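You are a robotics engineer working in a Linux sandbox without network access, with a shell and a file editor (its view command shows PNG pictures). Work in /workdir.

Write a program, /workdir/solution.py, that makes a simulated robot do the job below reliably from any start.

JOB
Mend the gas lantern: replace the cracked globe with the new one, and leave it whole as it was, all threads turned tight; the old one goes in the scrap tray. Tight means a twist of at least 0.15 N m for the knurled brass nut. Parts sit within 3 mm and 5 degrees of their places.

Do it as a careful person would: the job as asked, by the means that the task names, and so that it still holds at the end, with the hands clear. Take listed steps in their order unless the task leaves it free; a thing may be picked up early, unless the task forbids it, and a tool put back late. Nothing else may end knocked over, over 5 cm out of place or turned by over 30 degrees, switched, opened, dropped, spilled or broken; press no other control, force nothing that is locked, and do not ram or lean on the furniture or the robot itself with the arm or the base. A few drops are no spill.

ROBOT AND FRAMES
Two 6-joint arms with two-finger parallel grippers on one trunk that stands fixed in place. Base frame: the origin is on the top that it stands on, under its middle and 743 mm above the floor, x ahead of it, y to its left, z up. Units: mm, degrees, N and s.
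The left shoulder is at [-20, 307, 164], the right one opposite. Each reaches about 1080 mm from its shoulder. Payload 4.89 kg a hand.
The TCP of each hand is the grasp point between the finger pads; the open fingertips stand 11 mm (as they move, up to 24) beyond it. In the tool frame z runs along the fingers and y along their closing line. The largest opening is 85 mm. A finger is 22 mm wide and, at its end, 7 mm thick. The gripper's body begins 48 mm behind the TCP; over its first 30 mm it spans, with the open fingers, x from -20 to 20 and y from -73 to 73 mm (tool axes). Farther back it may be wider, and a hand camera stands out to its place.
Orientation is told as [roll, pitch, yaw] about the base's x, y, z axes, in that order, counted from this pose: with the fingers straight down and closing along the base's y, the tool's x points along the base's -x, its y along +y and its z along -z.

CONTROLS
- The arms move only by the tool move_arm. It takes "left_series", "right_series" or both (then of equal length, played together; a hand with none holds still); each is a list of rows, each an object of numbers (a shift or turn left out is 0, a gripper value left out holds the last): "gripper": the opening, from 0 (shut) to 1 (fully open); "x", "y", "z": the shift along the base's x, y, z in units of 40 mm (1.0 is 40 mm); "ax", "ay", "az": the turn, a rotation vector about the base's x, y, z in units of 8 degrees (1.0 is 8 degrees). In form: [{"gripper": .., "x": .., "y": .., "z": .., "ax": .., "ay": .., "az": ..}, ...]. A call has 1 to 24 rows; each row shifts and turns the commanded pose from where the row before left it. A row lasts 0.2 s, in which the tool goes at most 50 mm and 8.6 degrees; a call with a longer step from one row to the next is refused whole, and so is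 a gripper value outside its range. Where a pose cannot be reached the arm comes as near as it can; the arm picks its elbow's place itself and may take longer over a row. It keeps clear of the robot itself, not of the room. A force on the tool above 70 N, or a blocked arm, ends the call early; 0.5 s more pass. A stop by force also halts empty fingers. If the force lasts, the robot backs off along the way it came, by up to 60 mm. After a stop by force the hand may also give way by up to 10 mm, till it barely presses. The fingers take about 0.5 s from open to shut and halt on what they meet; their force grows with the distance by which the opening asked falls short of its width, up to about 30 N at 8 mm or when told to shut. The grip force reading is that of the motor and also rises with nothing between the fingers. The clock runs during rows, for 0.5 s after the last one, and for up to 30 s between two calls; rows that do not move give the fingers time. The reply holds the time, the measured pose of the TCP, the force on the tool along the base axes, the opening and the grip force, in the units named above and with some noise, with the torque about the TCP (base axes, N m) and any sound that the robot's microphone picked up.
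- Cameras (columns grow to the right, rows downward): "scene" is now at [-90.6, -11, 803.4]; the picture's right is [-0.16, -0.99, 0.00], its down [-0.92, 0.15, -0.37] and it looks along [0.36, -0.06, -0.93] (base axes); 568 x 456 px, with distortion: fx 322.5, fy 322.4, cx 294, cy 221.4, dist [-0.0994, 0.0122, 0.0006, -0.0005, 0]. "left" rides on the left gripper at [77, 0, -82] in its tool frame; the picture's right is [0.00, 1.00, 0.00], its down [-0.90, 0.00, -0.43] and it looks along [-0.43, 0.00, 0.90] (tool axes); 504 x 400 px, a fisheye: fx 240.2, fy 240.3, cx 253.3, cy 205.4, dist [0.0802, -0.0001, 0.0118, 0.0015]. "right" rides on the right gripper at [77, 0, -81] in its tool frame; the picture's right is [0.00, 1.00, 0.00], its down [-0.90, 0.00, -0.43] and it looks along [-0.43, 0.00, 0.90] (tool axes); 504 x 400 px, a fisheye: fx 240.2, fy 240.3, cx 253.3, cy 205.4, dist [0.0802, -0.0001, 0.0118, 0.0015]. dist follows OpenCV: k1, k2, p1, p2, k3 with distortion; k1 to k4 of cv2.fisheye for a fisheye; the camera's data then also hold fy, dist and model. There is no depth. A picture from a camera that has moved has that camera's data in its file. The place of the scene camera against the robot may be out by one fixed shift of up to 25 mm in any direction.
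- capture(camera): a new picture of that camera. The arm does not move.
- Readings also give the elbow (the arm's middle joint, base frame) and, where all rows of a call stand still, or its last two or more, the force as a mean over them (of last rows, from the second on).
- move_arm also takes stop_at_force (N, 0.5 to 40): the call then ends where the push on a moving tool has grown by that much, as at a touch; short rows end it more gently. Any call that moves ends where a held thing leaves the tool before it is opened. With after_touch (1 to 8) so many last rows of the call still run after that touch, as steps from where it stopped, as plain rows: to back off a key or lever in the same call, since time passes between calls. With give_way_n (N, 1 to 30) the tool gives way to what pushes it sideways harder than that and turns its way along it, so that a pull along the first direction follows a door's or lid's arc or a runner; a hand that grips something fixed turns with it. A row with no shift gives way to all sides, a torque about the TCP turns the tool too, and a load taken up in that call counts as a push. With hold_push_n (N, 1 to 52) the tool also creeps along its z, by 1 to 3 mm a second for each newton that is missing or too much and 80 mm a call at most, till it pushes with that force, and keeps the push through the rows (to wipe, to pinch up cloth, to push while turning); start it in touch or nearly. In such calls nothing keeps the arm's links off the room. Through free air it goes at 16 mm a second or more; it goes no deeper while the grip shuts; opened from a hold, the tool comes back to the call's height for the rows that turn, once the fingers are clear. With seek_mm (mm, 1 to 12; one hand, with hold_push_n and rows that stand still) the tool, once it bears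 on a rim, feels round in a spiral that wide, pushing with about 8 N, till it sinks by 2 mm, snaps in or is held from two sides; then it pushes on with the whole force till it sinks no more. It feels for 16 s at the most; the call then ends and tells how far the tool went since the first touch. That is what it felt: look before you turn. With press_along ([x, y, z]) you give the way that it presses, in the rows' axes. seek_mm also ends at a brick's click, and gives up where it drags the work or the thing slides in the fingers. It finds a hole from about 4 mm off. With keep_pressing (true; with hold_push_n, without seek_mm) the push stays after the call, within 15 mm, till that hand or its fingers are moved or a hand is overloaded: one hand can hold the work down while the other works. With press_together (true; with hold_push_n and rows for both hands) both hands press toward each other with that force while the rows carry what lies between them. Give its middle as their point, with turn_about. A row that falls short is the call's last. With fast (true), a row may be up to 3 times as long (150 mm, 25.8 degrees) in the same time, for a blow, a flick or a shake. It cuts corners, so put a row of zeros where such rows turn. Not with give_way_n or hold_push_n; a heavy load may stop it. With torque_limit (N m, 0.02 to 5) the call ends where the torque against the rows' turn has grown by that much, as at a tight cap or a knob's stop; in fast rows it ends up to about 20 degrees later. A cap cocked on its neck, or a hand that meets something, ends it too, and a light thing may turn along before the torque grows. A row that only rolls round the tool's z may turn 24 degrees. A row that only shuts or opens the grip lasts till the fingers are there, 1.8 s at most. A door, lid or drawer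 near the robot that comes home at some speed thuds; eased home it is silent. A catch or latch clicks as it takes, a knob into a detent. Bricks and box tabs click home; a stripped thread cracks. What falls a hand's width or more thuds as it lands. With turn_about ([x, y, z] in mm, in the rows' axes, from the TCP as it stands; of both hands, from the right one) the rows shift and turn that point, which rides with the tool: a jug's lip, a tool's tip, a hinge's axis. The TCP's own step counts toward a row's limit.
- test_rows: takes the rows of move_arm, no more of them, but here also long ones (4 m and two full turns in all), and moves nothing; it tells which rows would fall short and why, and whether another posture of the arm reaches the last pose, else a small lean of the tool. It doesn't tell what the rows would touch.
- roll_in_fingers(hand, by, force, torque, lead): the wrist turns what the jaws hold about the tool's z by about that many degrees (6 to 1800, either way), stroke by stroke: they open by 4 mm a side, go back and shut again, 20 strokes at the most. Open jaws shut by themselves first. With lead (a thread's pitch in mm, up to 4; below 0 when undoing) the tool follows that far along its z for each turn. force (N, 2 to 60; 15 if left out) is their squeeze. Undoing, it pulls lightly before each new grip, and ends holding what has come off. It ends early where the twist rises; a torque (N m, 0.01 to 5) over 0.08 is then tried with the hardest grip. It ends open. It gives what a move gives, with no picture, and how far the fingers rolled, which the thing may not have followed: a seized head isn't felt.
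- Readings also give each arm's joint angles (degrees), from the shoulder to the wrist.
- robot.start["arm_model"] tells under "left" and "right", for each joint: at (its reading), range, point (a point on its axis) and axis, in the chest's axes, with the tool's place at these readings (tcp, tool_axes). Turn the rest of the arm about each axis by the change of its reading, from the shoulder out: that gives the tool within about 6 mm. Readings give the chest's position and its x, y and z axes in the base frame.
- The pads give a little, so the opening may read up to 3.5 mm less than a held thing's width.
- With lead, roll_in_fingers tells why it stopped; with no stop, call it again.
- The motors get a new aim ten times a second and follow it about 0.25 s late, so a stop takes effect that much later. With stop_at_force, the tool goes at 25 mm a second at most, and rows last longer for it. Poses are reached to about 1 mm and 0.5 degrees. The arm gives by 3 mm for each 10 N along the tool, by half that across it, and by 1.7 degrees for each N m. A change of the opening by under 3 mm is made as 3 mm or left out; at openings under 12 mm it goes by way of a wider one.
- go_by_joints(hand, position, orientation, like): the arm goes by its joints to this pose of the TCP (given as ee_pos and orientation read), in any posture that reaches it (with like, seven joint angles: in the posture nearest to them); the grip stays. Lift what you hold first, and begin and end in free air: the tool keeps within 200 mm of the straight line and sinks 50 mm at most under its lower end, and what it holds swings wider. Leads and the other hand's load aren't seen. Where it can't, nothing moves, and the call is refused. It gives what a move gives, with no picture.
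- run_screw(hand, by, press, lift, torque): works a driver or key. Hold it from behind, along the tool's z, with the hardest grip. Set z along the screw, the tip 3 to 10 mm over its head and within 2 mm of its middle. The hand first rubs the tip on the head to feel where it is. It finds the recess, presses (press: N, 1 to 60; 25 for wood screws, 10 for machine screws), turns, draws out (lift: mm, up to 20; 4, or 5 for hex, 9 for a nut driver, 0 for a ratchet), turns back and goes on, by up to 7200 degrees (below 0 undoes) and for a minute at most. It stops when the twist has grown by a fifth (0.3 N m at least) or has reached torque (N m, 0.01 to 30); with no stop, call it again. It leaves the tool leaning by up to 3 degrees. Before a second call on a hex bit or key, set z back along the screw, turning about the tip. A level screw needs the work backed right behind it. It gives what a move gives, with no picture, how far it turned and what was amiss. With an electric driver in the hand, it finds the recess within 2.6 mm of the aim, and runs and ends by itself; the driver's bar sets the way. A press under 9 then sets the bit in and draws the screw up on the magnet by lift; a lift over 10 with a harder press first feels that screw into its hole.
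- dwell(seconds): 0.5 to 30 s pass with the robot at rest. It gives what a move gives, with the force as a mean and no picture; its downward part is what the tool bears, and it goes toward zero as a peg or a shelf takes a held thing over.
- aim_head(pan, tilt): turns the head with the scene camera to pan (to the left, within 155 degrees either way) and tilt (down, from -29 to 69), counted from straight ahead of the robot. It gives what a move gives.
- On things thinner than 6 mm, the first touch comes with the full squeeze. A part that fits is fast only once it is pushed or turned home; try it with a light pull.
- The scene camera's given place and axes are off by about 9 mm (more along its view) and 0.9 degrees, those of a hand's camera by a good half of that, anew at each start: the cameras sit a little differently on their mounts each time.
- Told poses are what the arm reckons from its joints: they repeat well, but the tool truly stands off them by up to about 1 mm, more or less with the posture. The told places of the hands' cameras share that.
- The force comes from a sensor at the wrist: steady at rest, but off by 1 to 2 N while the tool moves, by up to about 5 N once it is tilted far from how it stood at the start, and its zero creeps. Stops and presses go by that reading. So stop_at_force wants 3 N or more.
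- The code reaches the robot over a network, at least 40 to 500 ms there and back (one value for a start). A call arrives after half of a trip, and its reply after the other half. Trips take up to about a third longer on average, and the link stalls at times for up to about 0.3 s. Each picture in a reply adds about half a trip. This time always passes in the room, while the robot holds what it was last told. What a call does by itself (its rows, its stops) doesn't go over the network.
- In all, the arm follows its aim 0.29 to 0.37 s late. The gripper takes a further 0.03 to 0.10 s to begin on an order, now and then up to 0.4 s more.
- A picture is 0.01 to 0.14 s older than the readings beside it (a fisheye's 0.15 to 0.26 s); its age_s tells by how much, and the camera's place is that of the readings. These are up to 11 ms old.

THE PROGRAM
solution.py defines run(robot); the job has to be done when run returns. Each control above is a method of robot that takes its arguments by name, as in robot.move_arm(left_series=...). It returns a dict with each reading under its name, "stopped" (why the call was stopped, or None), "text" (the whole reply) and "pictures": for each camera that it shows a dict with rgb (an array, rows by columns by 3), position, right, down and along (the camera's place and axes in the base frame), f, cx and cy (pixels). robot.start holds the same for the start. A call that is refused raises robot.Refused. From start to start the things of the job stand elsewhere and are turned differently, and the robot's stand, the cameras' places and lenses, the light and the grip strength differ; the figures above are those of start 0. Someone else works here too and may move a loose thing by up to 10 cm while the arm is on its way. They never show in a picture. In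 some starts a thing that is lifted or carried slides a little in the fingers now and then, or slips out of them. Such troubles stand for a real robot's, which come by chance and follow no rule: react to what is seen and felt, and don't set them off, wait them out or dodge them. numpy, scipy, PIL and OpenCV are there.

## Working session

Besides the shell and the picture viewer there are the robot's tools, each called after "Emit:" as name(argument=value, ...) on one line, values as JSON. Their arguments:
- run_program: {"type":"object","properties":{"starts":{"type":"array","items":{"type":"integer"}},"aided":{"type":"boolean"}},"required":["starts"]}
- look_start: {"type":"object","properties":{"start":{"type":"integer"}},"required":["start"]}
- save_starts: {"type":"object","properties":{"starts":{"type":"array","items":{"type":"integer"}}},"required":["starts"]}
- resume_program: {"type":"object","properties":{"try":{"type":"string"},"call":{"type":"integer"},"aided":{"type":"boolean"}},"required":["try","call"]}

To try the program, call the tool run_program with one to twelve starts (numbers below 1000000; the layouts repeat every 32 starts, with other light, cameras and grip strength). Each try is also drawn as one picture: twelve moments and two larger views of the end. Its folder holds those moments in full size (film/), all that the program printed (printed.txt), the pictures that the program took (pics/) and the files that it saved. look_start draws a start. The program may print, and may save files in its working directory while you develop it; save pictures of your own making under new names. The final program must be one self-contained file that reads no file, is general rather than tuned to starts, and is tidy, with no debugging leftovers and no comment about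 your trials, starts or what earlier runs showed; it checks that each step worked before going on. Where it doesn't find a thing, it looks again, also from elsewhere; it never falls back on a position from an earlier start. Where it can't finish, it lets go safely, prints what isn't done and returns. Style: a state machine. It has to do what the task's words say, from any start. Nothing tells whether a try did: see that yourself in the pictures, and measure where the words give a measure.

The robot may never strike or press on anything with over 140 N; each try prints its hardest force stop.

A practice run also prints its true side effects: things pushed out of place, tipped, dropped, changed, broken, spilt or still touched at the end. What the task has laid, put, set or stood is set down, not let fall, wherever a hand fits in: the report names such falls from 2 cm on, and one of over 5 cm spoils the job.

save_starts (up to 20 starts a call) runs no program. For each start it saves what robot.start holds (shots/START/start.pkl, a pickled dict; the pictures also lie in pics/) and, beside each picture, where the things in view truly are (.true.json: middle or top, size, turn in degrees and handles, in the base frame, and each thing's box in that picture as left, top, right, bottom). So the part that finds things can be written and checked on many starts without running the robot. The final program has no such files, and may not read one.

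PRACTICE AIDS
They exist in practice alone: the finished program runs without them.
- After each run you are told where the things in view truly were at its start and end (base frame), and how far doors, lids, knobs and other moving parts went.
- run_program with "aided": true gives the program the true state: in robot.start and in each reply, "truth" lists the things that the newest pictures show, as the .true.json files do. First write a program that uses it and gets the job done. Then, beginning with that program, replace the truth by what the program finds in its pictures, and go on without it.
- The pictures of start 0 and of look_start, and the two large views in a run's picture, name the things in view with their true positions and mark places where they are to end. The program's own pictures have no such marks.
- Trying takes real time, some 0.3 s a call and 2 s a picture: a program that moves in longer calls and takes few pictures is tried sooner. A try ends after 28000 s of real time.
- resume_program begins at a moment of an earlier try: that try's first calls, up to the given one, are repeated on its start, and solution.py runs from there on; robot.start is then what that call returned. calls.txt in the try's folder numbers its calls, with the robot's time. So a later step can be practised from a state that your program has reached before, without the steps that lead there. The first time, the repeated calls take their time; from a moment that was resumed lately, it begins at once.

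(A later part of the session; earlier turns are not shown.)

```bash
cd /workdir && cat src/d_vision.py
```

```text
# ------------------------------------------------------------------- vision

def ramp(value, low, high):
    return np.clip((value - low) / (high - low), 0, 1)


def fingertip_depth(opening):
    return 24.6 - 13.6 * (opening / FULL_OPENING) ** 2


def gripper_boxes(position, axes, opening):
    """Boxes (middle, axes, half sizes) round the fingers and the palm."""
    tip, inner = fingertip_depth(opening), opening / 2
    spans = [(11, inner, inner + 8, tip - 20, tip), (11, inner, inner + 14, tip - 40, tip - 20),
             (14, inner, inner + 30, tip - 60, tip - 40), (19, inner / 2 + 8, inner + 32, -78, tip - 50),
             (14, 0, 45, -78, -50)]
    return [(position + axes @ [0, side * (y0 + y1) / 2, (z0 + z1) / 2], axes,
             np.array([x, (y1 - y0) / 2, (z1 - z0) / 2]))
            for x, y0, y1, z0, z1 in spans for side in (1, -1)]


class View:
    """A picture of a hand's fisheye camera. mount is the hand's correction of the camera's pose."""

    COARSE = 2

    def __init__(self, picture, mount):
        self.mount = mount
        self.told_place = np.array(picture["position"], float)
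        self.told_axes = np.column_stack([picture[key] for key in ("right", "down", "along")])
        self.focal = np.array([picture["f"], picture["fy"]])
        self.centre = np.array([picture["cx"], picture["cy"]])
        self.distortion = np.r_[np.array(picture["dist"])[::-1], 1.0]
        self.raw = picture["rgb"]
        self.grain = self._grain()
        self.colours = self._colours()
        rows, columns = np.mgrid[:self.raw.shape[0]:self.COARSE, :self.raw.shape[1]:self.COARSE]
        self.own_rays = self._own_rays(np.stack([columns, rows], axis=-1)).astype(np.float32)
        self.free_depth = np.where(self.own_rays[..., 2] > 0.48, 1e4, 0).astype(np.float32)

    @property
    def rgb(self):
        return cv2.GaussianBlur(self.raw.astype(np.float32), (0, 0), 0.7)

    @property
    def slopes(self):
        return [cv2.Scharr(self.rgb, -1, dx, 1 - dx, scale=1 / 32) for dx in (1, 0)]

    def _grain(self):
        """The edges' direction at each pixel as a doubled angle, near 1 long at a clear edge."""
        dx, dy = self.slopes
        xx, yy, xy = (cv2.GaussianBlur(dot(a, b), (0, 0), 1.1) for a, b in ((dx, dx), (dy, dy), (dx, dy)))
        return np.dstack([xx - yy, 2 * xy]) / (xx + yy + 30)[..., None]

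    def _colours(self):
        """Maps from 0 to 1 of the colours that matter, some of them judged against the table's wood."""
        red, green, blue = np.moveaxis(np.log(self.rgb + 8), -1, 0)
        tints = np.dstack([red - green, green - blue, np.maximum(red, green)])
        desk = self.sample(tints, self.project(grid(range(-100, 500, 15), range(-400, 400, 15), [0])))
        warm = (desk[:, 0] + desk[:, 1] > 0.25) & (desk[:, 0] < 0.6)
        redder, yellower, lighter = np.moveaxis(tints - np.median(desk[warm | ~warm.any()], axis=0), -1, 0)
        return {"blue": ramp(green - red, 0.05, 0.25) * ramp(blue - green, 0, 0.12),
                "red": ramp(red - green, 0.55, 0.85),
                "brass": ramp(yellower, 0.08, 0.3) * ramp(red - green, 0.8, 0.6),
                "pale": (ramp(redder + yellower, -0.03, -0.18) * ramp(blue - red, 0.4, 0.2)
                         * ramp(lighter, -1.0, -0.6)),
                "wood": ramp(np.hypot(redder, yellower), 0.3, 0.15) * ramp(lighter, -0.7, -0.4),
                "shade": cv2.GaussianBlur(self.rgb[..., 0], (0, 0), 2.0)}

    def _bend(self, angle):
        return angle * np.polyval(self.distortion, angle ** 2)

    def _own_rays(self, pixels):
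        flat = (pixels - self.centre) / self.focal
        angles = np.linspace(0, 1.5, 300)
        angle = np.interp(np.linalg.norm(flat, axis=-1, keepdims=True), self._bend(angles), angles)
        return np.concatenate([unit(flat) * np.sin(angle), np.cos(angle)], axis=-1)

    @property
    def place(self):
        return self.told_place + self.told_axes @ self.mount[:3]

    @property
    def axes(self):
        return self.told_axes @ turn(self.mount[3:])

    def project(self, points):
        own = (points - self.place) @ self.axes
        aside = np.hypot(own[..., 0], own[..., 1]) + 1e-9
        scale = self._bend(np.minimum(np.arctan2(aside, own[..., 2]), 1.5)) / aside
        return self.centre + self.focal * own[..., :2] * scale[..., None]

    def normals(self, points, ahead):
        """Pixels of points on a curve and the curve's normals there; ahead lies a little farther along."""
        pixels = self.project(points)
        return pixels, unit(self.project(ahead) - pixels)[..., ::-1] * [1, -1]

    @staticmethod
    def sample(image, pixels, mode=cv2.INTER_LINEAR):
        flat = pixels.reshape(-1, 2).astype(np.float32)
        table = np.resize(flat, (len(flat) // 1024 + 1, 1024, 2))
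        values = cv2.remap(image, table, None, mode).reshape(table.shape[0] * 1024, -1)
        return values[:len(flat)].reshape(pixels.shape[:-1] + image.shape[2:])

    def shows(self, points, pixels=None):
        pixels = self.project(points) if pixels is None else pixels
        free = self.sample(self.free_depth, pixels / self.COARSE, cv2.INTER_NEAREST)
        return free > np.linalg.norm(points - self.place, axis=-1)

    def hide_box(self, middle, axes, half):
        """Mark what lies behind this box as not shown."""
        rays = (self.own_rays @ (self.axes.T @ axes) + 1e-9).astype(np.float32)
        centre, spread = ((middle - self.place) @ axes).astype(np.float32) / rays, np.abs(np.float32(half) / rays)
        near = np.maximum.reduce(np.moveaxis(centre - spread, -1, 0).copy())
        far = np.minimum.reduce(np.moveaxis(centre + spread, -1, 0).copy())
        np.minimum(self.free_depth, near, out=self.free_depth, where=(near < far) & (near > 0))

    def hide_capsule(self, a, b, radius):
        middle, way = np.add(a, b) / 2, np.subtract(b, a)
        aside = unit(np.cross(way, middle - self.place))
        self.hide_box(middle, np.column_stack([unit(way), aside, np.cross(unit(way), aside)]),
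                      np.array([np.linalg.norm(way) / 2 + 0.8 * radius, radius, 0.7 * radius]))

    def behind(self, things):
        """A copy of the view in which what lies behind these round things is not shown."""
        view = copy.copy(self)
        for thing in things:
            rings = [to_base(thing.pose, ring(radius + 2, height, 24)) for radius, height in thing.shape.profile]
            for band in map(np.vstack, zip(rings, rings[1:])):
                outline = cv2.convexHull(np.int32(self.project(band) / self.COARSE + 0.5))
                depth = float(np.linalg.norm(band - self.place, axis=1).min())
                view.free_depth = np.minimum(view.free_depth, cv2.fillConvexPoly(view.free_depth.copy(), outline, depth))
        return view


def eyes_of(view, poses):
    """The camera's place in the frame of each pose."""
    return np.einsum("nij,ni->nj", frame_of(poses), view.place - poses[:, :3])


class Shape:
    """How a thing looks: patches of its colour, and an outline that subclasses give."""

    def __init__(self, colour, patches):
        self.colour, self.patches = colour, patches

    def hides(self, points, eyes):
        return np.zeros((len(eyes), points.shape[1]), bool)

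    def project_patches(self, view, poses):
        points = to_base(poses, self.patches)
        pixels = view.project(points)
        return pixels, view.shows(points, pixels) & ~self.hides(self.patches[None], eyes_of(view, poses))

    def face_match(self, views, poses):
        """For each pose, how well the thing's face has its colour (0 to 1)."""
        total, count = 0.0, 0.1 * len(self.patches)
        for view in views:
            pixels, shown = self.project_patches(view, poses)
            total = total + dot(view.sample(view.colours[self.colour], pixels), shown)
            count = count + shown.sum(axis=1)
        return total / count

    def edge_match(self, views, poses):
        """For each pose, how well the pictures' edges run along the thing's outline (up to 1)."""
        total, count = 0.0, 0.0
        for view in views:
            own, tangents, real = self.outline(eyes_of(view, poses), spacing=3.0)
            points = to_base(poses, own)
            pixels, normals = view.normals(points, to_base(poses, own + 0.1 * tangents))
            nx, ny = np.moveaxis(normals, -1, 0)
            grain = view.sample(view.grain, pixels)
            shown = real & view.shows(points, pixels)
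            total = total + dot(grain[..., 0] * (nx * nx - ny * ny) + grain[..., 1] * 2 * nx * ny, shown)
            count = count + shown.sum(axis=1) + 0.2 * real.sum(axis=1) / len(views)
        return total / count

    def match(self, views, poses):
        return self.edge_match(views, poses) * (0.4 + 0.6 * self.face_match(views, poses))


class Round(Shape):
    """A thing turned about its axis.

    profile: corners (radius, height, 1 where it shows as a line) from foot to top.
    painted: rings (radius, height) on which it has its colour.
    glass: its lines show on the far side too.
    """

    def __init__(self, colour, profile, painted, glass=False):
        super().__init__(colour, np.vstack([ring(radius, height) for radius, height in painted]))
        self.profile, self.marked = np.array(profile, float)[:, :2], np.array(profile)[:, 2] > 0
        self.radius, self.height = self.profile.max(axis=0)
        self.glass = glass

    def outline(self, eyes, spacing):
        """Edge points in the thing's frame, their tangents, and which of them each eye sees."""
        away, facing = np.hypot(eyes[:, :1], eyes[:, 1:2]) + 1e-6, bearing(eyes)[:, None]
        slants = np.vstack([[1, 0], np.diff(self.profile, axis=0), [-1, 0]])
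        points, tangents, real = [], [], []
        for (radius, height), marked, below, above in zip(self.profile, self.marked, slants, slants[1:]):
            angles = np.linspace(0, 360, int(8 + 12 * np.sqrt(radius) / spacing), endpoint=False)
            sight = away * np.cos(np.radians(angles)) - radius, eyes[:, 2:] - height
            lower, upper = (dh * sight[0] - dr * sight[1] > 0 for dr, dh in (below, above))
            points.append(radius * compass(facing + angles) + height * UP)
            tangents.append(compass(facing + angles + 90))
            real.append(lower | upper | self.glass if marked else lower ^ upper)
            dr, dh = above
            if 4 < dh < 75 and dr <= 0.1 * dh:
                graze = (radius + dr / dh * sight[1]) / away
                count = int(1 + 3 * np.sqrt(dh) / spacing)
                share = np.tile((np.arange(count) + 0.5) / count, 2)[:, None]
                outward = compass(facing + np.degrees(np.arccos(np.clip(graze, -1, 1))) * np.repeat([1, -1], count))
                points.append((radius + share * dr) * outward + (height + share * dh) * UP)
                tangents.append(unit(dr * outward + dh * UP))
                real.append(np.repeat(np.abs(graze) < 0.8, 2 * count, axis=1))
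        points = np.hstack(points)
        return points, np.hstack(tangents), np.hstack(real) & (self.glass or ~self.hides(points, eyes))

    def hides(self, points, eyes):
        """Which points lie behind the thing, as seen from the eyes."""
        sight = eyes[:, None] - points + 1e-9
        hidden = np.zeros(sight.shape[:2], bool)
        for radius, height in self.profile:
            rise = height - points[..., 2]
            share = rise / sight[..., 2]
            crossing = np.hypot(*(points[..., i] + share * sight[..., i] for i in (0, 1)))
            hidden |= (np.abs(rise) > 0.1) & (share > 0) & (crossing < radius - 0.15)
        return hidden

    def middle(self, poses):
        return poses[..., :3] + self.height / 2 * axis_of(poses)

    def span(self, poses):
        """The z of the thing's lowest and of its highest point."""
        axes = axis_of(poses)[..., None, :]
        centres = poses[..., 2:3] + self.profile[:, 1] * axes[..., 2]
        slants = self.profile[:, 0] * np.hypot(axes[..., 0], axes[..., 1])
        return (centres - slants).min(axis=-1), (centres + slants).max(axis=-1)

    def resting(self, places, tilt, directions):
        """Poses in which the thing rests on these places, with its top tilted toward these directions."""
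        poses = upright(places, directions)
        poses[..., 3:5] = tilt * compass(poses[..., 5] + 90)[..., :2]
        poses[..., :2] -= (self.middle(poses) - places)[..., :2]
        poses[..., 2] += places[..., 2] - self.span(poses)[0]
        return poses


class Flat(Shape):
    """A rectangle, given by its corners; shares places patches on it."""

    def __init__(self, colour, corners, shares):
        self.corners = np.array(corners, float)
        super().__init__(colour, self.corners[0] + shares @ (self.corners[[1, 3]] - self.corners[0]))

    def outline(self, eyes, spacing):
        sides = np.roll(self.corners, -1, axis=0) - self.corners
        shares = np.linspace(0.1, 0.9, int(36 / spacing))[:, None, None]
        points = (self.corners + shares * sides).reshape(1, -1, 3)
        return points, unit(sides + 0 * shares).reshape(1, -1, 3), np.ones((len(eyes), points.shape[1]), bool)


class Print(Flat):
    """A printed sheet, known by where it has ink and where bare paper."""

    def __init__(self, corners, size, ink, paper):
        super().__init__("pale", corners, np.vstack([ink, paper]) / size)
        self.pattern = np.r_[np.zeros(len(ink)), np.ones(len(paper))]

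    def hides(self, points, eyes):
        front = unit(np.cross(*(self.corners[[1, 3]] - self.corners[0])))
        return np.repeat(unit(eyes - self.corners.mean(axis=0)) @ front[:, None] < 0.2, points.shape[1], axis=1)

    def face_match(self, views, poses):
        total, count = 0.0, 0.6
        for view in views:
            pixels, shown = self.project_patches(view, poses)
            share, paper = shown / (shown.sum(axis=1, keepdims=True) + 1e-6), shown * self.pattern
            seen, printed = (shown * (values - dot(values, share)[:, None])
                             for values in (view.sample(view.colours["shade"], pixels), self.pattern))
            likeness = dot(seen, unit(printed)) / np.sqrt(dot(seen, seen) + 100 * shown.sum(axis=1) + 1)
            paleness = dot(view.sample(view.colours[self.colour], pixels), paper) / (paper.sum(axis=1) + 1)
            weight = dot(printed, printed) / (len(self.pattern) * self.pattern.var())
            total, count = total + weight * likeness * (0.4 + 0.6 * paleness), count + weight
        return total / count

    def match(self, views, poses):
        return self.face_match(views, poses) + 0.3 * self.edge_match(views, poses)


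def find_edges(view, shape, pose, reach):
    """Outline points (in the thing's frame) with the nearest clear edge to each, within reach pixels."""
    own, tangents, real = (part[0] for part in shape.outline(eyes_of(view, pose[None]), spacing=1.0))
    shown = real & view.shows(to_base(pose, own))
    own, tangents = own[shown], tangents[shown]
    pixels, normals = view.normals(to_base(pose, own), to_base(pose, own + 0.1 * tangents))
    along = normals[:, ::-1] * [-1, 1]
    steps = np.arange(-reach - 0.5, reach + 0.6, 0.5)
    probes = (pixels[:, None] + steps[:, None] * normals[:, None]
              + np.array([-1.2, 0, 1.2])[:, None, None, None] * along[:, None])
    slope = np.stack([view.sample(image, probes, cv2.INTER_CUBIC).mean(axis=0) for image in view.slopes], axis=-1)
    strength, skew = (np.linalg.norm(dot(slope, way[:, None, None]), axis=-1) for way in (normals, along))
    before, here, after = strength[:, :-2], strength[:, 1:-1], strength[:, 2:]
    clarity = here / (here + 6) * ((here > before) & (here >= after) & (here > 2.5 * skew[:, 1:-1] + 1.5))
    best = np.arange(len(own)), np.argmax(clarity * np.exp(-0.5 * (steps[1:-1] / reach) ** 2), axis=1)
    offset = steps[1:-1] + 0.25 * (after - before) / np.maximum(2 * here - before - after, 1e-6)
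    return own, pixels + np.clip(offset[best], -reach, reach)[:, None] * normals, normals, clarity[best]


def refine(views, shape, guess, spread, mount_spread=None, reaches=(4, 3, 2, 2, 1.5, 1.5)):
    """Fit a pose to the edges in the views; spread says how far off the guess may be.

    With mount_spread, the mount that the views share is fitted too.
    """
    mount = views[0].mount
    spread = np.r_[spread, [] if mount_spread is None else mount_spread]
    prior = np.r_[guess, np.zeros(6)][:len(spread)]
    values = np.r_[guess, mount][:len(spread)]

    def misses(values):
        mount[:len(values) - 6] = values[6:]
        return np.concatenate([dot(view.project(to_base(values[:6], own)) - pixels, normals)
                               for view, (own, pixels, normals, _) in zip(views, edges)])

    for reach in reaches:
        edges = [find_edges(view, shape, values[:6], reach) for view in views]
        clarity = np.concatenate([found[3] for found in edges])
        slopes = np.column_stack([misses(values + step) - misses(values) for step in 0.01 * np.eye(len(values))]) * 100
        for _ in range(4):
            miss = misses(values)
            weighted = slopes.T * clarity / (1 + (3 * miss / reach) ** 2)
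            values = values - np.linalg.solve(weighted @ slopes + np.diag(spread ** -2.0),
                                              weighted @ miss + (values - prior) / spread ** 2)
    return values[:6]


def best_of(poses, rate, views, count):
    scores = np.concatenate([rate(views, batch) for batch in np.array_split(poses, 1 + len(poses) // 500)])
    return poses[np.argsort(-scores)[:count]]


def best_fit(fits):
    return max(fits, key=lambda fit: fit[1])


def search(views, shape, poses, play, spread):
    """The pose that fits best, near one of these, and its score.

    play: how far the truth may lie from the nearest of the poses.
    spread: how far the last fit to the edges may move it.
    """
    poses = best_of(poses, shape.face_match, views, 4000)
    scatter = np.random.default_rng(0).uniform(-1, 1, (4, 20, 16, 6))
    scatter[:, :, 0] = 0
    for offsets, scale in zip(scatter, (1, 0.7, 0.45, 0.25)):
        poses = best_of(poses, shape.match, views, 20)
        poses = (poses[:, None] + scale * offsets[:len(poses)] * play).reshape(-1, 6)
    pose = best_of(poses, shape.match, views, 1)[0]
    if spread is not None:
        pose = refine(views, shape, pose, spread)
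    return pose, shape.match(views, pose[None])[0]
```

```bash
cd /workdir && cat src/g_rig.py dev/mischief.py dev/tail.py
```

```text
# ------------------------------------------------------------ getting about

@dataclass
class Option:
    """A way to work at a place: the hand travels to the first stance and works through the others."""
    cost: float
    hand: Hand
    stances: list
    pose: np.ndarray = None
    hold: tuple = None


def sampled(ranking):
    """The head of a ranking and ever fewer of the rest, since neighbours tend to fail alike."""
    return [ranking[place] for place in (0, 1, 2, 4, 7, 11, 16, 23, 32, 45, 64) if place < len(ranking)]


class Rig:
    """Both arms in the scene: takes pictures, and goes places without touching anything."""

    LEAST_ROOM, SCANT_ROOM, AMPLE_ROOM = -5.0, 5.0, 30.0
    PITCHES = sorted({sign * pitch for pitch in (0, 15, 30, 45, 60, 70, 80, 90, 120, 135, 150) for sign in (1, -1)})

    def __init__(self, robot):
        self.robot = robot
        self.hands = [Hand(robot, name) for name in ("left", "right")]
        self.scene = Scene([hand.arm.shoulder for hand in self.hands])
        self.active = self.hands[0]
        self.random, self.variety = np.random.default_rng(0), 0.0

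    def other(self, hand):
        return self.hands[hand is self.hands[0]]

    def look(self, hand, tare=True):
        """A picture of the hand's camera, with what the robot hides in it marked."""
        hand.rest()
        if tare:
            hand.tare()
        if hand.part:
            hand.part.pose = hand.held_pose
        view = View(self.robot.capture(camera=hand.name)["pictures"][hand.name], hand.mount)
        for middle, axes, half in gripper_boxes(hand.position, hand.axes, hand.opening):
            view.hide_box(middle, axes, half + (1.5 if hand.calibrated else 7))
        other = self.other(hand)
        for limb in hand.limbs(hand.stance)[:3] + other.limbs(other.stance) + [HEAD_POLE]:
            view.hide_capsule(*limb)
        for middle, half in HEAD_FOOT:
            view.hide_box(np.array(middle), np.eye(3), half)
        return view

    def room(self, hand, stances, without=(), opening=None, load=()):
        """Clearance of the stances, supposing that the other arm makes way."""
        other = self.other(hand)
        return hand.arm.clearance(np.array(stances), self.scene.obstacles([*without, hand.part]),
                                  other.limbs(other.stance)[:1], opening or hand.opening, load)

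    def effort(self, hand, stance, room):
        """The cost of working in a stance; after setbacks it varies, so that the next try differs."""
        snags = sum(level_distance(hand.arm.pose(stance)[0], place) < 50 for place in hand.snags)
        return (max(self.AMPLE_ROOM - room, 0) + 10 * max(self.SCANT_ROOM - room, 0) + dot(stance[4:], stance[4:]) / 180
                + 0.2 * row_count(hand.stance, stance) + 25 * snags + self.random.uniform(0, self.variety))

    def options(self, hand, part, pose, hold, spin_cost=0.0):
        """The ways to have a hold on a part in this pose: spun about the part's axis, with a level closing line."""
        scene, spins = self.scene, np.arange(-180, 180, 15)
        holds = [tool_at(upright(np.zeros(3), spin), hold) for spin in spins]
        stances = np.array([hand.arm.stance(*tool_at(pose, spun)) for spun in holds])
        without = [part, scene.lantern, *scene.mounted] if level_distance(pose, scene.lantern.pose) < 20 else [part]
        lift = scene.lift_at(pose)
        rooms = np.min([self.room(hand, raised(stances, share * lift), without, part.opening)
                        for share in (0, 0.5, 1)], axis=0)
        return [Option(self.effort(hand, stance, room) + spin_cost * abs(spin), hand,
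                       [raised(stance, lift), stance], pose, spun)
                for spin, spun, stance, room in zip(spins, holds, stances, rooms)
                if room >= self.LEAST_ROOM and abs(stance[3]) < 170 and abs(tool_at(pose, spun)[1][2, 1]) < 0.2]

    def grasps(self, part, pose, goals):
        """The ways to take a part in this pose with a hold that serves for one of the goals too."""
        options = []
        pitches = [pitch for pitch in self.PITCHES if abs(abs(pitch) - tilt_of(pose)) < 61]
        for hand, pitch in itertools.product(self.hands, pitches):
            hold = part.hold(pitch)
            ends = [option.cost for goal in goals[:5] if abs(pitch) < min(tilt_of(goal) + 91, part.most_pitch)
                    for option in self.options(hand, part, goal, hold)]
            for option in self.options(hand, part, pose, hold) if ends else []:
                option.cost += min(ends) + (19 if pitch else 0) + (0 if hand.calibrated else 12)
                options.append(option)
        return options

    def free_arc(self, hand, heights, opening):
        """The widest range of twists that the hand has over the lantern at all these heights."""
        scene, twists = self.scene, np.arange(-160.0, 161, 10)
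        rooms = np.min([self.room(hand, [hand.arm.stance_at(scene.on_axis(height), twist) for twist in twists],
                                  [scene.lantern, *scene.mounted], opening) for height in heights], axis=0)
        runs = itertools.groupby(zip(twists, rooms), key=lambda pair: pair[1] >= self.SCANT_ROOM + 4)
        run = max((list(run) for free, run in runs if free), key=len, default=[(0.0, 0.0)])
        return run[0][0], run[-1][0], np.median([room for _, room in run])

    def go(self, options, sight=()):
        """Travel to the cheapest option to which there is a way, and return that option."""
        for option in sampled(sorted(options, key=lambda option: option.cost)):
            if self.travel(option.hand, option.stances, sight):
                return option
        raise Trouble("there is no free way for the hand")

    def travel(self, hand, stances, sight=()):
        """Go to the first stance if the way there and on through the others is free; tells whether it was.

        sight: capsules that the other arm should get out of, too.
        """
        route = plan_route(hand.stance, stances[0], lambda tried: self.room(hand, tried, load=hand.load))
        if route is None:
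            return False
        whole = route + stances[1:]
        if not (self.make_way(hand, fill_in(whole, density=0.7), sight) and hand.can_follow(whole)):
            return False
        self.active = hand
        hand.follow(route)
        return True

    def slip_past(self, hand, stance):
        """Go to a stance while the other arm stays as it is; tells whether there was a way."""
        other, obstacles = self.other(hand), self.scene.obstacles()
        limbs = other.limbs(other.stance)
        route = plan_route(hand.stance, stance, lambda tried: hand.arm.clearance(tried, obstacles, limbs, hand.opening))
        if route is None or not hand.can_follow(route):
            return False
        hand.follow(route)
        return True

    def make_way(self, hand, stances, sight):
        """Park the other arm clear of these stances, best where it is clear of the later work too."""
        idle, scene, swept = self.other(hand), self.scene, hand.limbs(stances)

        def room(tried, limbs, obstacles=()):
            return idle.arm.clearance(tried, obstacles, limbs, idle.opening)

        own = room(idle.stance, [])[0]
        free = room(idle.stance, swept)[0] >= min(20, own)
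        if free and room(idle.stance, sight)[0] >= min(0, own):
            return True
        headings, now = np.arange(-165, 166, 15), idle.arm.heading(*idle.stance[:2])
        berths = grid(headings, (220, 320, 450), (430, 560, 680), [idle.stance[3]], [0], [0])
        berths[:, 0] -= idle.arm.heading(0, berths[:, 1])
        passing = room(berths, hand.limbs(hand.stance), scene.obstacles()).reshape(len(headings), -1).max(axis=1)
        cut_off = [np.any(passing[(headings - now) * (headings - heading) < 0] < 0) for heading in headings]
        needed = room(berths, swept, scene.obstacles())
        costs = ([row_count(idle.stance, berth) for berth in berths] + 0.03 * berths[:, 1]
                 - 0.5 * np.minimum(needed, 50) - 0.3 * np.minimum(room(berths, sight), 0)
                 + 100 * np.repeat(cut_off, len(berths) // len(headings)))
        for thing in scene.known(thing for thing in scene.things if thing not in scene.mounted):
            later = [hand.arm.stance_at(thing.top + rise * UP, twist) for rise in (20, 150) for twist in (-120, 0, 120)]
            costs -= 0.08 * np.clip(room(berths, hand.limbs(later)), -100, 30)
        best = [i for i in np.argsort(costs) if needed[i] > 10]
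        return any(self.slip_past(idle, berths[i]) for i in sampled(best)) or free

    def look_from_above(self, target, side=None):
        """Take a picture of a place on the table from above; with side, from close by and from that bearing."""
        hands = [hand for hand in self.hands if hand.calibrated] or self.hands
        hands = [hand for hand in hands if hand.part] or hands
        target, options = at_height(target, self.scene.table), []
        across, heights = (-80, 0, 80), (400, 480) if self.scene.lantern.lost or hands[0].part else (290, 400)
        if side is not None:
            across, heights = (-30, 0, 30), (100, 150, 210, 290)
        views = grid(across, across, heights, range(-150, 151, 60))
        for hand in hands:
            if not hand.part and hand.opening < FULL_OPENING - 6:
                hand.grip(FULL_OPENING)
            stances = [hand.arm.stance_at(target + view[:3], view[3]) for view in views]
            for view, stance, room in zip(views, stances, self.room(hand, stances, load=hand.load)):
                if room > 10 and row_count(hand.stance, stance) > 3:
                    cost = self.effort(hand, stance, room) + 0.1 * (np.hypot(*view[:2]) + view[2])
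                    if side is not None:
                        cost += 0.2 * view[2] + 0.5 * angle_between(hand.arm.pose(stance)[1][:, 0], compass(side))
                    options.append(Option(cost, hand, [stance]))
        return self.look(self.go(options, [(target, target + 300 * UP, 50)]).hand)


def extra(job,R):
    w,sc,rig=job.worker,job.scene,job.rig
    rng=np.random.default_rng(int(abs(R.start['left_ee_pos'][0])*10+abs(R.start['pictures']['left']['rgb'].mean()*100)))
    plan={'fit_globe':[90],'fit_hood':[[126,180],[180]][int(rng.integers(2))],'fit_nut':[90,180]}
    def topple(part,tilt):
        spots=sc.table_spots(part)
        goals=[raised(part.shape.resting(s[:3],tilt,rng.uniform(0,360) if tilt<180 else 0),{90:2,126:4,180:62 if part is sc.hood else 62}[tilt]) for s in spots[:10]]
        for hand in [h for h in rig.hands if h.calibrated]:
            for p in (90,-90):
                hold=part.hold(p); a=rig.options(hand,part,part.pose,hold)
                if a and any(rig.options(hand,part,g,hold) for g in goals):
                    try: w.reach(part,a)
                    except Trouble as t: print('dev',t); w.back_off(); sc.mount(part,part.seat); sc.lantern.lost=False; continue
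                    hand.clamp(part); w.lift(hand,part)
                    o=rig.go([o for g in goals for o in rig.options(hand,part,g,hand.hold)])
                    hand.feel(hand.arm.pose(o.stances[1])[0]); part.pose=upright(at_height(o.pose,sc.table)); sc.lose(part)
                    hand.let_go(part.opening); hand.rise(); return True
        return False
    for name,part in(('fit_globe',sc.new_globe),('fit_hood',sc.hood),('fit_nut',sc.nut)):
        def f(old=getattr(job,name),name=name,part=part):
            nxt=old()
            while plan[name]:
                tilt=plan[name].pop(0); job.setbacks[job.step]=0; rig.variety=0
                if topple(part,tilt): raise Trouble('DEV %d at %d: %s'%(tilt,R.n,R.T[NAMES[part.name]].get('tilt')))
            return nxt
        setattr(job,name,f)
    spy_on(w,'study',lambda r,p:print(' study',R.n,p.name,round(tilt_of(p.pose)),R.T[NAMES[p.name]].get('tilt')))


import pickle, time
NAMES={'lantern':'gas lantern tank','nut':'knurled brass nut','hood':'lantern hood','cracked globe':'cracked globe','new globe':'new globe','scrap tray':'lantern scrap'}
HT={'lantern':214,'nut':18,'hood':42,'cracked globe':70,'new globe':70,'scrap tray':8}
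np.set_printoptions(precision=1,suppress=True,linewidth=200)
class Spy:
    def __init__(s,r):
        s.r=r; s.start=r.start; s.Refused=r.Refused; s.T={}; s.n=0; s.log=open('calls.log','w'); s.t=0; s.k=0; s.note(r.start,'start')
    def say(s,*a): print('#',s.n,*a,file=s.log,flush=True)
    def note(s,rep,name):
        ch=[]; s.t=rep.get('t',s.t)
        for t in rep.get('truth') or []:
            o=s.T.get(t['name']); c=t.get('centre',t.get('top'))
            if o is None or np.abs(np.subtract(o.get('centre',o.get('top')),c)).max()>0 or o.get('tilt')!=t.get('tilt') or o.get('yaw')!=t.get('yaw'): ch.append((t['name'].split()[-2][:3]+t['name'].split()[-1],[int(v) for v in c],t.get('yaw'),t.get('tilt')))
            s.T[t['name']]=t
        ex=[x for x in rep['text'].split('\n') if not x.startswith(('left_','right_','left joints','right joints','chest','head','t:'))]
        [print('!!',s.n,x[:70]) for x in ex if ('leant' in x or 'sound' in x or 'heard' in x or 'out of reach' in x) and s.k<3 and not setattr(s,'k',s.k+1)]
        h='left' if 'left' in name else 'right'
        print(s.n,name,rep.get('t'),*[rep.get(h+'_'+k) for k in('ee_pos','orientation','wrist_force','torque','gripper_width')] if 'move' in name else '',ch,ex,file=s.log,flush=True)
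    def __getattr__(s,name):
        def f(**kw):
            rep=getattr(s.r,name)(**kw); s.n+=1; s.note(rep,name+' '+' '.join(k if 'series' in k else f'{k}={v}' for k,v in kw.items()))
            if name=='capture': s.pic=rep['pictures'][kw['camera']]
            return rep
        return f
def spy_on(obj,name,after=None,before=None):
    f=getattr(obj,name)
    def g(*a,**k):
        if before: before(*a,**k)
        r=f(*a,**k)
        if after: after(r,*a,**k)
        return r
    setattr(obj,name,g)
def extra(job,R): pass
def run(robot):
    R=Spy(robot); job=Job(R); sc=job.scene; t0=time.time()
    def err(thing,pose):
        t=R.T.get(NAMES[thing.name])
        return pose[:3] if t is None else pose[:3]+HT[thing.name]/2*axis_of(pose)-t.get('centre',t.get('top'))
    def saved(v,hand,**k):
        pickle.dump(dict(pic=R.pic,hand=hand.name,position=hand.position,axes=hand.axes,opening=hand.opening,truth=dict(R.T),tag=job.step.name,mount=hand.mount.copy(),free=v.free_depth.astype(np.float16),table=sc.table,shoulders=sc.arm_feet,poses={t.name:t.pose for t in sc.things},mounted={p.name:h for p,h in sc.mounted.items()},held=hand.part and hand.part.name),open(f'v{R.n:03d}_{job.step.name}.pkl','wb'))
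    spy_on(job.rig,'look',saved)
    for t in sc.things:
        spy_on(t,'fit',lambda r,views,centre,radius,*a,t=t,**k:R.say('FIT',job.step.name,t.name.replace(' ','_'),'r%d'%radius,'v%d'%len(views),'%.2f'%r[1],*err(t,r[0]).round(1),'tilt %.1f'%np.hypot(*r[0][3:5]),R.T.get(NAMES[t.name],{}).get('tilt')))
    spy_on(sc,'spot_lantern',lambda r,v:R.say('SPOT',r,r and err(sc.lantern,sc.lantern.pose)))
    spy_on(sc,'fit_mount',lambda r,v:R.say('MOUNT',v[0].mount,err(sc.lantern,sc.lantern.pose),'table %.1f'%sc.table,*['%.2f'%sc.lantern.shape.match([x],sc.lantern.pose[None])[0] for x in v]))
    G=globals(); old_tent=tent
    def tent2(*a): R.say('LEAF',a[0],round(a[1]),R.T.get('lantern leaflet',{}).get('centre')); return old_tent(*a)
    G['tent']=tent2
    spy_on(job.rig,'travel',lambda r,h,st,*a:R.say('TRAVEL',h.name,r,st[0]))
    spy_on(job.rig,'slip_past',lambda r,h,st:r and R.say('SLIP',h.name,r,st))
    used=[]
    spy_on(job.worker,'lift',before=lambda h,p:used.append('%s%d'%(h.name[0],round(angle_between(h.axes[:,2],-UP)))))
    for s in list(State)[:-1]: spy_on(job,s.name.lower(),before=lambda s=s:R.say('STATE',s.name,R.t))
    extra(job,R)
    job.run(); print(*used,'%ds'%R.t)
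```

```bash
cd /workdir && cat src/c_motion.py src/b_arm.py
```

```text
# ------------------------------------------------------------ path planning

ROW_SHIFT, ROW_TURN, ROW_ROLL = 42.0, 8.0, 23.5
CARRY_SHIFT = 30.0


def row_count(a, b, shift=ROW_SHIFT):
    """How many rows the way between two stances takes."""
    step = b - a
    if np.abs(step).sum() - abs(step[3]) < 1e-6:
        return abs(step[3]) / ROW_ROLL
    length = np.linalg.norm([np.radians(step[0]) * max(a[1], b[1]), step[1], step[2]])
    return max(length / shift, np.linalg.norm([abs(step[0] + step[3]), *step[4:]]) / ROW_TURN)


def fill_in(corners, shift=ROW_SHIFT, density=1.0):
    pieces = [np.linspace(a, b, int(np.ceil(density * row_count(a, b, shift))) + 1)[1:]
              for a, b in zip(corners, corners[1:])]
    return np.vstack([corners[0]] + pieces)


def routes(start, goal):
    """Ways from one stance to another as lists of corners, the quickest first."""
    found = [[start, goal]]
    (low, high), middle = sorted([start[2], goal[2]]), (start + goal) / 2
    heights = [high + rise for rise in (-300, -200, -100, 0, 40, 90, 150, 220, 300) if high + rise >= low]
    for height, steep, timing in itertools.product(heights, (True, False), ("along", "first", "last", "halfway")):
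        up, over = start.copy(), goal.copy()
        if steep:
            up[2] = over[2] = height
        leave, arrive = up.copy(), over.copy()
        if timing == "first":
            leave[3] = goal[3]
        if timing == "last":
            arrive[3] = start[3]
        for detour, shares in itertools.product((0, 60, -60, 130, -130, 220, -220), ((0.5, 0.5), (0.1, 0.9))):
            ways = [leave + share * (arrive - leave) for share in shares]
            for way, twist in zip(ways, (start[3], goal[3])):
                way[1:4] = max(middle[1] + detour, Arm.OFFSET + 30), height, twist if timing == "halfway" else way[3]
            found.append([start, up, leave, *ways, arrive, over, goal])
    return sorted(found, key=lambda way: sum(row_count(a, b) for a, b in zip(way, way[1:])))


def plan_route(start, goal, clearance):
    """The quickest route that keeps a margin; near its ends it may be as close as they are."""
    ends = np.array([start, goal])
    end_gaps = clearance(ends)

    def places(stances):
        return stances[:, 1:2] * compass(stances[:, 0]) + 0.15 * stances[:, 2:3] * UP

    @functools.cache
    def margin_of(a, b):
        stances = fill_in([np.array(a), np.array(b)], density=3.0)
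        gaps, away = clearance(stances), np.linalg.norm(places(stances)[:, None] - places(ends), axis=-1)
        return gaps[gaps < np.min(end_gaps - 4 + 0.2 * away, axis=1)].min(initial=np.inf)

    ways = routes(start, goal) if end_gaps[1] >= 0 else []
    for margin, corners in itertools.product((24.0, 10.0), ways):
        if all(margin_of(tuple(a), tuple(b)) >= margin for a, b in zip(corners, corners[1:])):
            return corners
    return None


# ------------------------------------------------------------- robot driver

def row(shift=(0, 0, 0), rotation=(0, 0, 0), opening=None):
    values = np.r_[np.divide(shift, 40.0), np.divide(rotation, 8.0)]
    result = dict(zip(("x", "y", "z", "ax", "ay", "az"), values.tolist()))
    if opening is not None:
        result["gripper"] = float(np.clip(opening / FULL_OPENING, 0, 1))
    return result


def pause(count):
    return [row()] * count


class Hand:
    """One arm with its gripper: readings, and moves that keep track of the commanded pose (the aim).

    clamped is the part that the fingers are shut on, part the one that moves with them.
    snags are the places where the hand was held up.
    """

    GIVE = np.array([0.15, 0.15, 0.3])

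    def __init__(self, robot, name):
        self.robot, self.name = robot, name
        self.arm = Arm(robot.start["arm_model"][name], robot.start["chest position"])
        self.reply = robot.start
        self.force_zero, self.torque_zero = np.zeros(3), 0.0
        self.aim, self.aim_axes = self.position, self.axes
        self.free_height = self.aim[2]
        self.mount, self.calibrated = np.zeros(6), False
        self.clamped = self.part = self.hold = None
        self.snags = []

    def reading(self, key):
        return np.array(self.reply[f"{self.name}_{key}"], float)

    @property
    def position(self):
        return self.reading("ee_pos")

    @property
    def axes(self):
        return Rotation.from_euler("xyz", self.reading("orientation"), degrees=True).as_matrix() @ FINGERS_DOWN

    @property
    def stance(self):
        return self.arm.stance(self.aim, self.aim_axes)

    @property
    def opening(self):
        return float(self.reading("gripper_width"))

    @property
    def force(self):
        return self.reading("wrist_force") - self.force_zero

    @property
    def torque(self):
        return self.reading("torque")[2] - self.torque_zero

    @property
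    def held_pose(self):
        frame = self.axes @ self.hold[1].T
        return pose_of(self.position - frame @ self.hold[0], frame)

    @property
    def load(self):
        """Capsules across the foot of the held part and round its middle, in the tool's frame."""
        if self.part is None:
            return []
        shape, (position, axes) = self.part.shape, self.hold
        ends, middle = (ring(shape.radius - 8, 10) - position) @ axes, (shape.height / 2 * UP - position) @ axes
        return [(a, b, 12) for a, b in zip(ends[:4], ends[4:])] + [(middle, middle, self.part.width / 2)]

    @property
    def pitch(self):
        """How far the hold leans from the held part's axis."""
        return angle_between(self.hold[1][:, 2], -UP)

    def limbs(self, stances):
        """Capsules round arm and load in these stances, from the fixed column outward."""
        _, links = self.arm.links(np.atleast_2d(stances), self.opening, self.load)
        return [(a, b, radius) for starts, ends, radius in links.values() for a, b in zip(starts, ends)]

    def rest(self):
        self.reply = self.robot.dwell(seconds=0.5)

    def tare(self):
        self.force_zero, self.torque_zero = self.reading("wrist_force"), self.reading("torque")[2]

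    def snag(self, message):
        self.snags.append(self.position)
        return Trouble(message)

    def play(self, rows, **options):
        """Run rows; tells whether they ran to their end without a stop."""
        for first in range(0, len(rows), 24):
            batch = rows[first:first + 24]
            self.reply = self.robot.move_arm(**{f"{self.name}_series": batch}, **options)
            for step in batch:
                self.aim = self.aim + [40 * step[key] for key in ("x", "y", "z")]
                self.aim_axes = turn([8 * step[key] for key in ("ax", "ay", "az")]) @ self.aim_axes
            self._follow_reading()
            if "blocked" in (self.reply["stopped"] or ""):
                raise self.snag(f"the {self.name} arm met something")
            if self.reply["stopped"]:
                return False
        return True

    def _follow_reading(self):
        """Stops and presses move the commanded pose; take that over from the readings."""
        unloaded = self.position - self.GIVE * self.force
        self.aim = np.where(np.abs(unloaded - self.aim) > 1.5, unloaded, self.aim)
        error = turn_vector(self.axes @ self.aim_axes.T)
        self.aim_axes = turn(np.where(np.abs(error) > 1.5, error, 0)) @ self.aim_axes

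    def line(self, target, axes=None, shift=CARRY_SHIFT):
        way = np.asarray(target) - self.aim
        rotation = np.zeros(3) if axes is None else turn_vector(axes @ self.aim_axes.T)
        count = 1 + int(max(np.linalg.norm(way) / shift, np.linalg.norm(rotation) / ROW_TURN))
        return [row(way / count, rotation / count)] * count

    def move(self, target, axes=None, shift=CARRY_SHIFT):
        self.play(self.line(target, axes, shift))
        self._expect(target)

    def feel(self, target, force=5.0, shift=4.0):
        """Go slowly toward the target; tells whether the tool touched something."""
        return not self.play(self.line(target, shift=shift), stop_at_force=force)

    def _steps(self, stances):
        positions, axes = self.arm.pose(stances)
        return zip(np.diff(positions, axis=0), (turn_vector(b @ a.T) for a, b in zip(axes, axes[1:])), axes[:, :, 2])

    def can_follow(self, corners):
        stances = fill_in(corners)
        stances = stances[np.linspace(0, len(stances) - 1, np.clip(len(stances), 2, 25)).round().astype(int)]
        rows = [row(way, rotation) for way, rotation, _ in self._steps(stances)]
        return f"{self.name} hand would fall short" not in self.robot.test_rows(**{f"{self.name}_series": rows})

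    def follow(self, corners):
        rows = []
        for way, rotation, along in self._steps(fill_in(corners, CARRY_SHIFT if self.part else ROW_SHIFT)):
            only_rolls = np.linalg.norm(way) < 1e-6 and abs(unit(rotation) @ along) > 0.9999
            count = 1 + int(max(np.linalg.norm(way) / 48, np.linalg.norm(rotation) / (23.9 if only_rolls else 8.4)))
            rows += [row(way / count, rotation / count)] * count
        self.play(rows)
        self.free_height = self.aim[2]
        self._expect(self.arm.pose(corners[-1])[0])

    def _expect(self, target):
        if self.reply["stopped"] or np.linalg.norm(self.position - target) > 6:
            raise Trouble(f"the {self.name} hand did not end its move ({self.reply['stopped'] or 'it fell short'})")

    def rise(self):
        """Go straight back up to where the last way through free air ended."""
        self.move(at_height(self.aim, max(self.aim[2], self.free_height)), shift=20.0)

    def grip(self, opening):
        self.play([row(opening=opening)])

    def spans(self, part):
        return abs(self.opening - part.width) < 4.5

    def clamp(self, part):
        """Squeeze a part fully, yet so that empty fingers would stay apart."""
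        self.grip(part.width - 14)
        self.clamped = part
        if not self.spans(part):
            raise Trouble(f"the fingers did not close on the {part.name}")

    def note_hold(self, part):
        self.part, self.hold = part, hold_of(part.pose, self.position, self.axes)

    def let_go(self, opening):
        """Take the push off, then open."""
        self.play([row((self.position[2] - self.aim[2]) * UP), row(), row(opening=opening)])
        self.clamped = self.part = self.hold = None
        if self.opening < min(opening, FULL_OPENING) - 4:
            self.grip(opening)

    def roll(self, angle, step=ROW_ROLL, rise=0.0):
        """Rows that turn the tool about its own axis, anticlockwise as seen from behind it."""
        count = 1 + int(abs(angle) / step)
        back = -self.aim_axes[:, 2]
        return [row(rise / count * back, angle / count * back)] * count


# ---------------------------------------------------------------- arm model

def capsule_gap(points, a, b, radius):
    along = b - a
    share = np.clip(dot(points - a, along) / np.maximum(dot(along, along), 1e-9), 0, 1)
    return np.linalg.norm(points - a - share[..., None] * along, axis=-1) - radius


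def capsule(a, b, radius):
    """An obstacle is a function that gives the distance of points from it."""
    return lambda points: capsule_gap(points, np.asarray(a, float), np.asarray(b, float), radius)


def outside_gap(*excess):
    excess = np.stack(excess, axis=-1)
    return np.linalg.norm(np.maximum(excess, 0), axis=-1) + np.minimum(excess.max(axis=-1), 0)


def pillar(foot, radius, height):
    return lambda points: outside_gap(level_distance(points, foot) - radius,
                                      points[..., 2] - foot[2] - height)


def block(foot, yaw, length, width, height):
    return lambda points: outside_gap(np.abs((points - foot) @ compass(yaw)) - length / 2,
                                      np.abs((points - foot) @ compass(yaw + 90)) - width / 2,
                                      points[..., 2] - foot[2] - height)


def fence(foot, yaw, width, height):
    """Thin walls round a square."""
    def gap(points):
        out = np.maximum(np.abs((points - foot) @ compass(yaw)), np.abs((points - foot) @ compass(yaw + 90)))
        return outside_gap(np.abs(out - width / 2) - 2, points[..., 2] - foot[2] - height)
    return gap


def tent(foot, yaw, length, depth, ridge, margin):
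    """A ridge roof on a rectangle; ridge is its (y, z) in the rectangle's axes."""
    front, back = unit(np.array([[-ridge[1], ridge[0] + depth / 2], [ridge[1], depth / 2 - ridge[0]]]))

    def gap(points):
        x = (points - foot) @ compass(yaw)
        yz = np.stack([(points - foot) @ compass(yaw + 90), (points - foot)[..., 2]], axis=-1) - ridge
        return outside_gap(np.abs(x) - length / 2, np.max([yz @ front, yz @ back, yz[..., 1]], axis=0)) - margin
    return gap


HEAD_POLE = ((-5, 0, 105), (-155, 0, 760), 25)
HEAD_FOOT = [((-28, 0, 85), (98, 33, 23)), ((0, 0, 25), (42, 42, 35))]
HEAD_STAND = [pillar(np.zeros(3), 58, 45), block(np.array([-28.0, 0, 0]), 0, 196, 66, 108),
              capsule(*HEAD_POLE), capsule((-140, 0, 790), (-140, 0, 850), 75)]


class Arm:
    """Kinematics and outline of one arm, elbow up and wrist ahead.

    A stance is [bearing, reach, height, twist, lean x, lean y]: the TCP in
    cylinder coordinates about the arm's base, the tool's yaw counted from the
    arm's heading, and its lean as a level rotation vector.
    """

    UPPER, FORE, OFFSET, WRIST, TOOL = 425.0, 392.0, 134.0, 100.0, 242.0
    PLATE = (210.0, 210.0, 12.0)
    KEEP_OFF = 34.0

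    def __init__(self, model, chest):
        self.shoulder = np.add(model["point"][0], chest)
        self.side = np.sign(model["axis"][0][2])
        self.limits = np.delete(np.array(model["range"], float), 2, axis=0)

    def heading(self, around, reach):
        return around - self.side * np.degrees(np.arcsin(np.minimum(self.OFFSET / reach, 1.0)))

    def stance(self, position, axes):
        around, reach = bearing(position - self.shoulder), level_distance(position, self.shoulder)
        heading = self.heading(around, reach)
        lean = turn_between(-UP, axes[:, 2])
        yaw = bearing(-(turn(-lean) @ axes)[:, 0])
        around += wrap(heading) - heading
        return np.array([around, reach, position[2], wrap(yaw - heading), lean[0], lean[1]])

    def stance_at(self, position, twist):
        return np.r_[self.stance(position, FINGERS_DOWN)[:3], twist, 0, 0]

    def pose(self, stance):
        """Position and tool axes of one stance or of many."""
        around, reach, height, twist, lean_x, lean_y = np.moveaxis(stance, -1, 0)
        position = (at_height(self.shoulder, 0) + reach[..., None] * compass(around)
                    + height[..., None] * UP)
        yaw = self.heading(around, reach) + twist
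        lean = np.stack([lean_x, lean_y, 0 * lean_x], axis=-1)
        return position, turn(lean) @ turn(yaw[..., None] * UP) @ FINGERS_DOWN

    def links(self, stances, opening, load=()):
        """Which stances are in reach, and for each stance the capsules round links and load.

        load: capsules in the tool's frame.
        """
        tcp, axes = self.pose(stances)
        x, y, z = np.moveaxis(axes, -1, 0)
        centre = tcp - self.TOOL * z
        reach = level_distance(centre, self.shoulder)
        around = stances[:, 0] + wrap(bearing(centre - self.shoulder) - stances[:, 0])
        heading = self.heading(around, reach)
        ahead, aside = compass(heading), self.side * compass(heading + 90)
        down = unit(z - dot(z, aside)[:, None] * aside)
        link = np.cross(down, compass(heading + 90))
        wrist = centre - self.OFFSET * aside - self.WRIST * link
        span = wrist - self.shoulder
        bend = np.arccos(np.clip((dot(span, span) - self.UPPER ** 2 - self.FORE ** 2)
                                 / (2 * self.UPPER * self.FORE), -1, 1))
        lift = (np.arctan2(dot(span, ahead), span[:, 2])
                - np.arctan2(self.FORE * np.sin(bend), self.UPPER + self.FORE * np.cos(bend)))
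        shoulder = self.shoulder + 0 * tcp
        elbow = shoulder + self.UPPER * (np.sin(lift)[:, None] * ahead + np.cos(lift)[:, None] * UP)
        pitch = np.arctan2(-link[:, 2], dot(link, ahead))
        roll = np.arctan2(dot(np.cross(x, link), z), -dot(x, link))
        joints = np.column_stack([self.side * heading, np.degrees(np.column_stack(
            [lift, bend, lift + bend - pitch, np.arccos(dot(z, aside)), self.side * roll]))])
        in_reach = (np.all((joints > self.limits[:, 0] + 2) & (joints < self.limits[:, 1] - 2), axis=1)
                    & (reach > self.OFFSET + 12) & (joints[:, 2] > 18) & (np.abs(joints[:, 4] - 90) < 65))
        tip = (opening / 2 + 2) * y
        knuckle = (opening / 4 + 32) * y
        return in_reach, {
            "column": (shoulder - 150 * UP, shoulder + 15 * UP, 66),
            "shoulder": (shoulder + 38 * aside, shoulder + 158 * aside, 62),
            "upper arm": (shoulder + 138 * aside, elbow + 138 * aside, 50),
            "elbow": (elbow + 27 * aside, elbow + 147 * aside, 58),
            "forearm": (elbow + 7 * aside, wrist + 7 * aside + 12 * unit(wrist - elbow), 60),
            "wrist": (wrist - 13 * aside, wrist + 127 * aside, 42),
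            "wrist link": (centre - 120 * link, centre, 42),
            "hand": (centre - 20 * z, tcp - 90 * z, 41),
            "camera": (tcp + 45 * x - 115 * z, tcp + 82 * x - 98 * z, 28),
            "knuckles": (tcp - 60 * z - knuckle, tcp - 60 * z + knuckle, 22),
            "finger": (tcp - 50 * z + knuckle, tcp + 6 * z + tip, 11),
            "thumb": (tcp - 50 * z - knuckle, tcp + 6 * z - tip, 11),
            **{f"load {i}": (tcp + axes @ a, tcp + axes @ b, radius) for i, (a, b, radius) in enumerate(load)},
        }

    def clearance(self, stances, obstacles, limbs, opening, load=()):
        """For each stance the room left to the obstacles, the table, the other arm's limbs and the arm itself.

        The controller keeps links KEEP_OFF apart; what is left beyond that counts threefold.
        """
        in_reach, links = self.links(np.atleast_2d(stances), opening, load)
        centres, radii, order = [], [], []
        for index, (a, b, radius) in enumerate(list(links.values())[1:], start=1):
            count = 2 + int(np.linalg.norm(b[0] - a[0]) / (0.8 * radius))
            centres.append(np.linspace(a, b, count, axis=1))
            radii += [radius] * count
            order += [index] * count
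        centres, radii, order = np.concatenate(centres, axis=1), np.array(radii), np.array(order)
        to_links = [capsule_gap(centres, *limb) - radii for limb in limbs]
        for name, first in (("column", "wrist"), ("shoulder", "wrist"), ("upper arm", "wrist"), ("forearm", "hand")):
            a, b, radius = links[name]
            far = order >= list(links).index(first)
            to_links.append(capsule_gap(centres[:, far], a[:, None], b[:, None], radius) - radii[far])
        gaps = [obstacle(centres) - radii for obstacle in obstacles] + [3 * (gap - self.KEEP_OFF) for gap in to_links]
        gaps.append(3 * (centres[..., 2] - radii - self.PLATE[2])[:, order < list(links).index("finger")])
        return np.where(in_reach, np.min([gap.min(axis=1) for gap in gaps], axis=0), -200.0)
```

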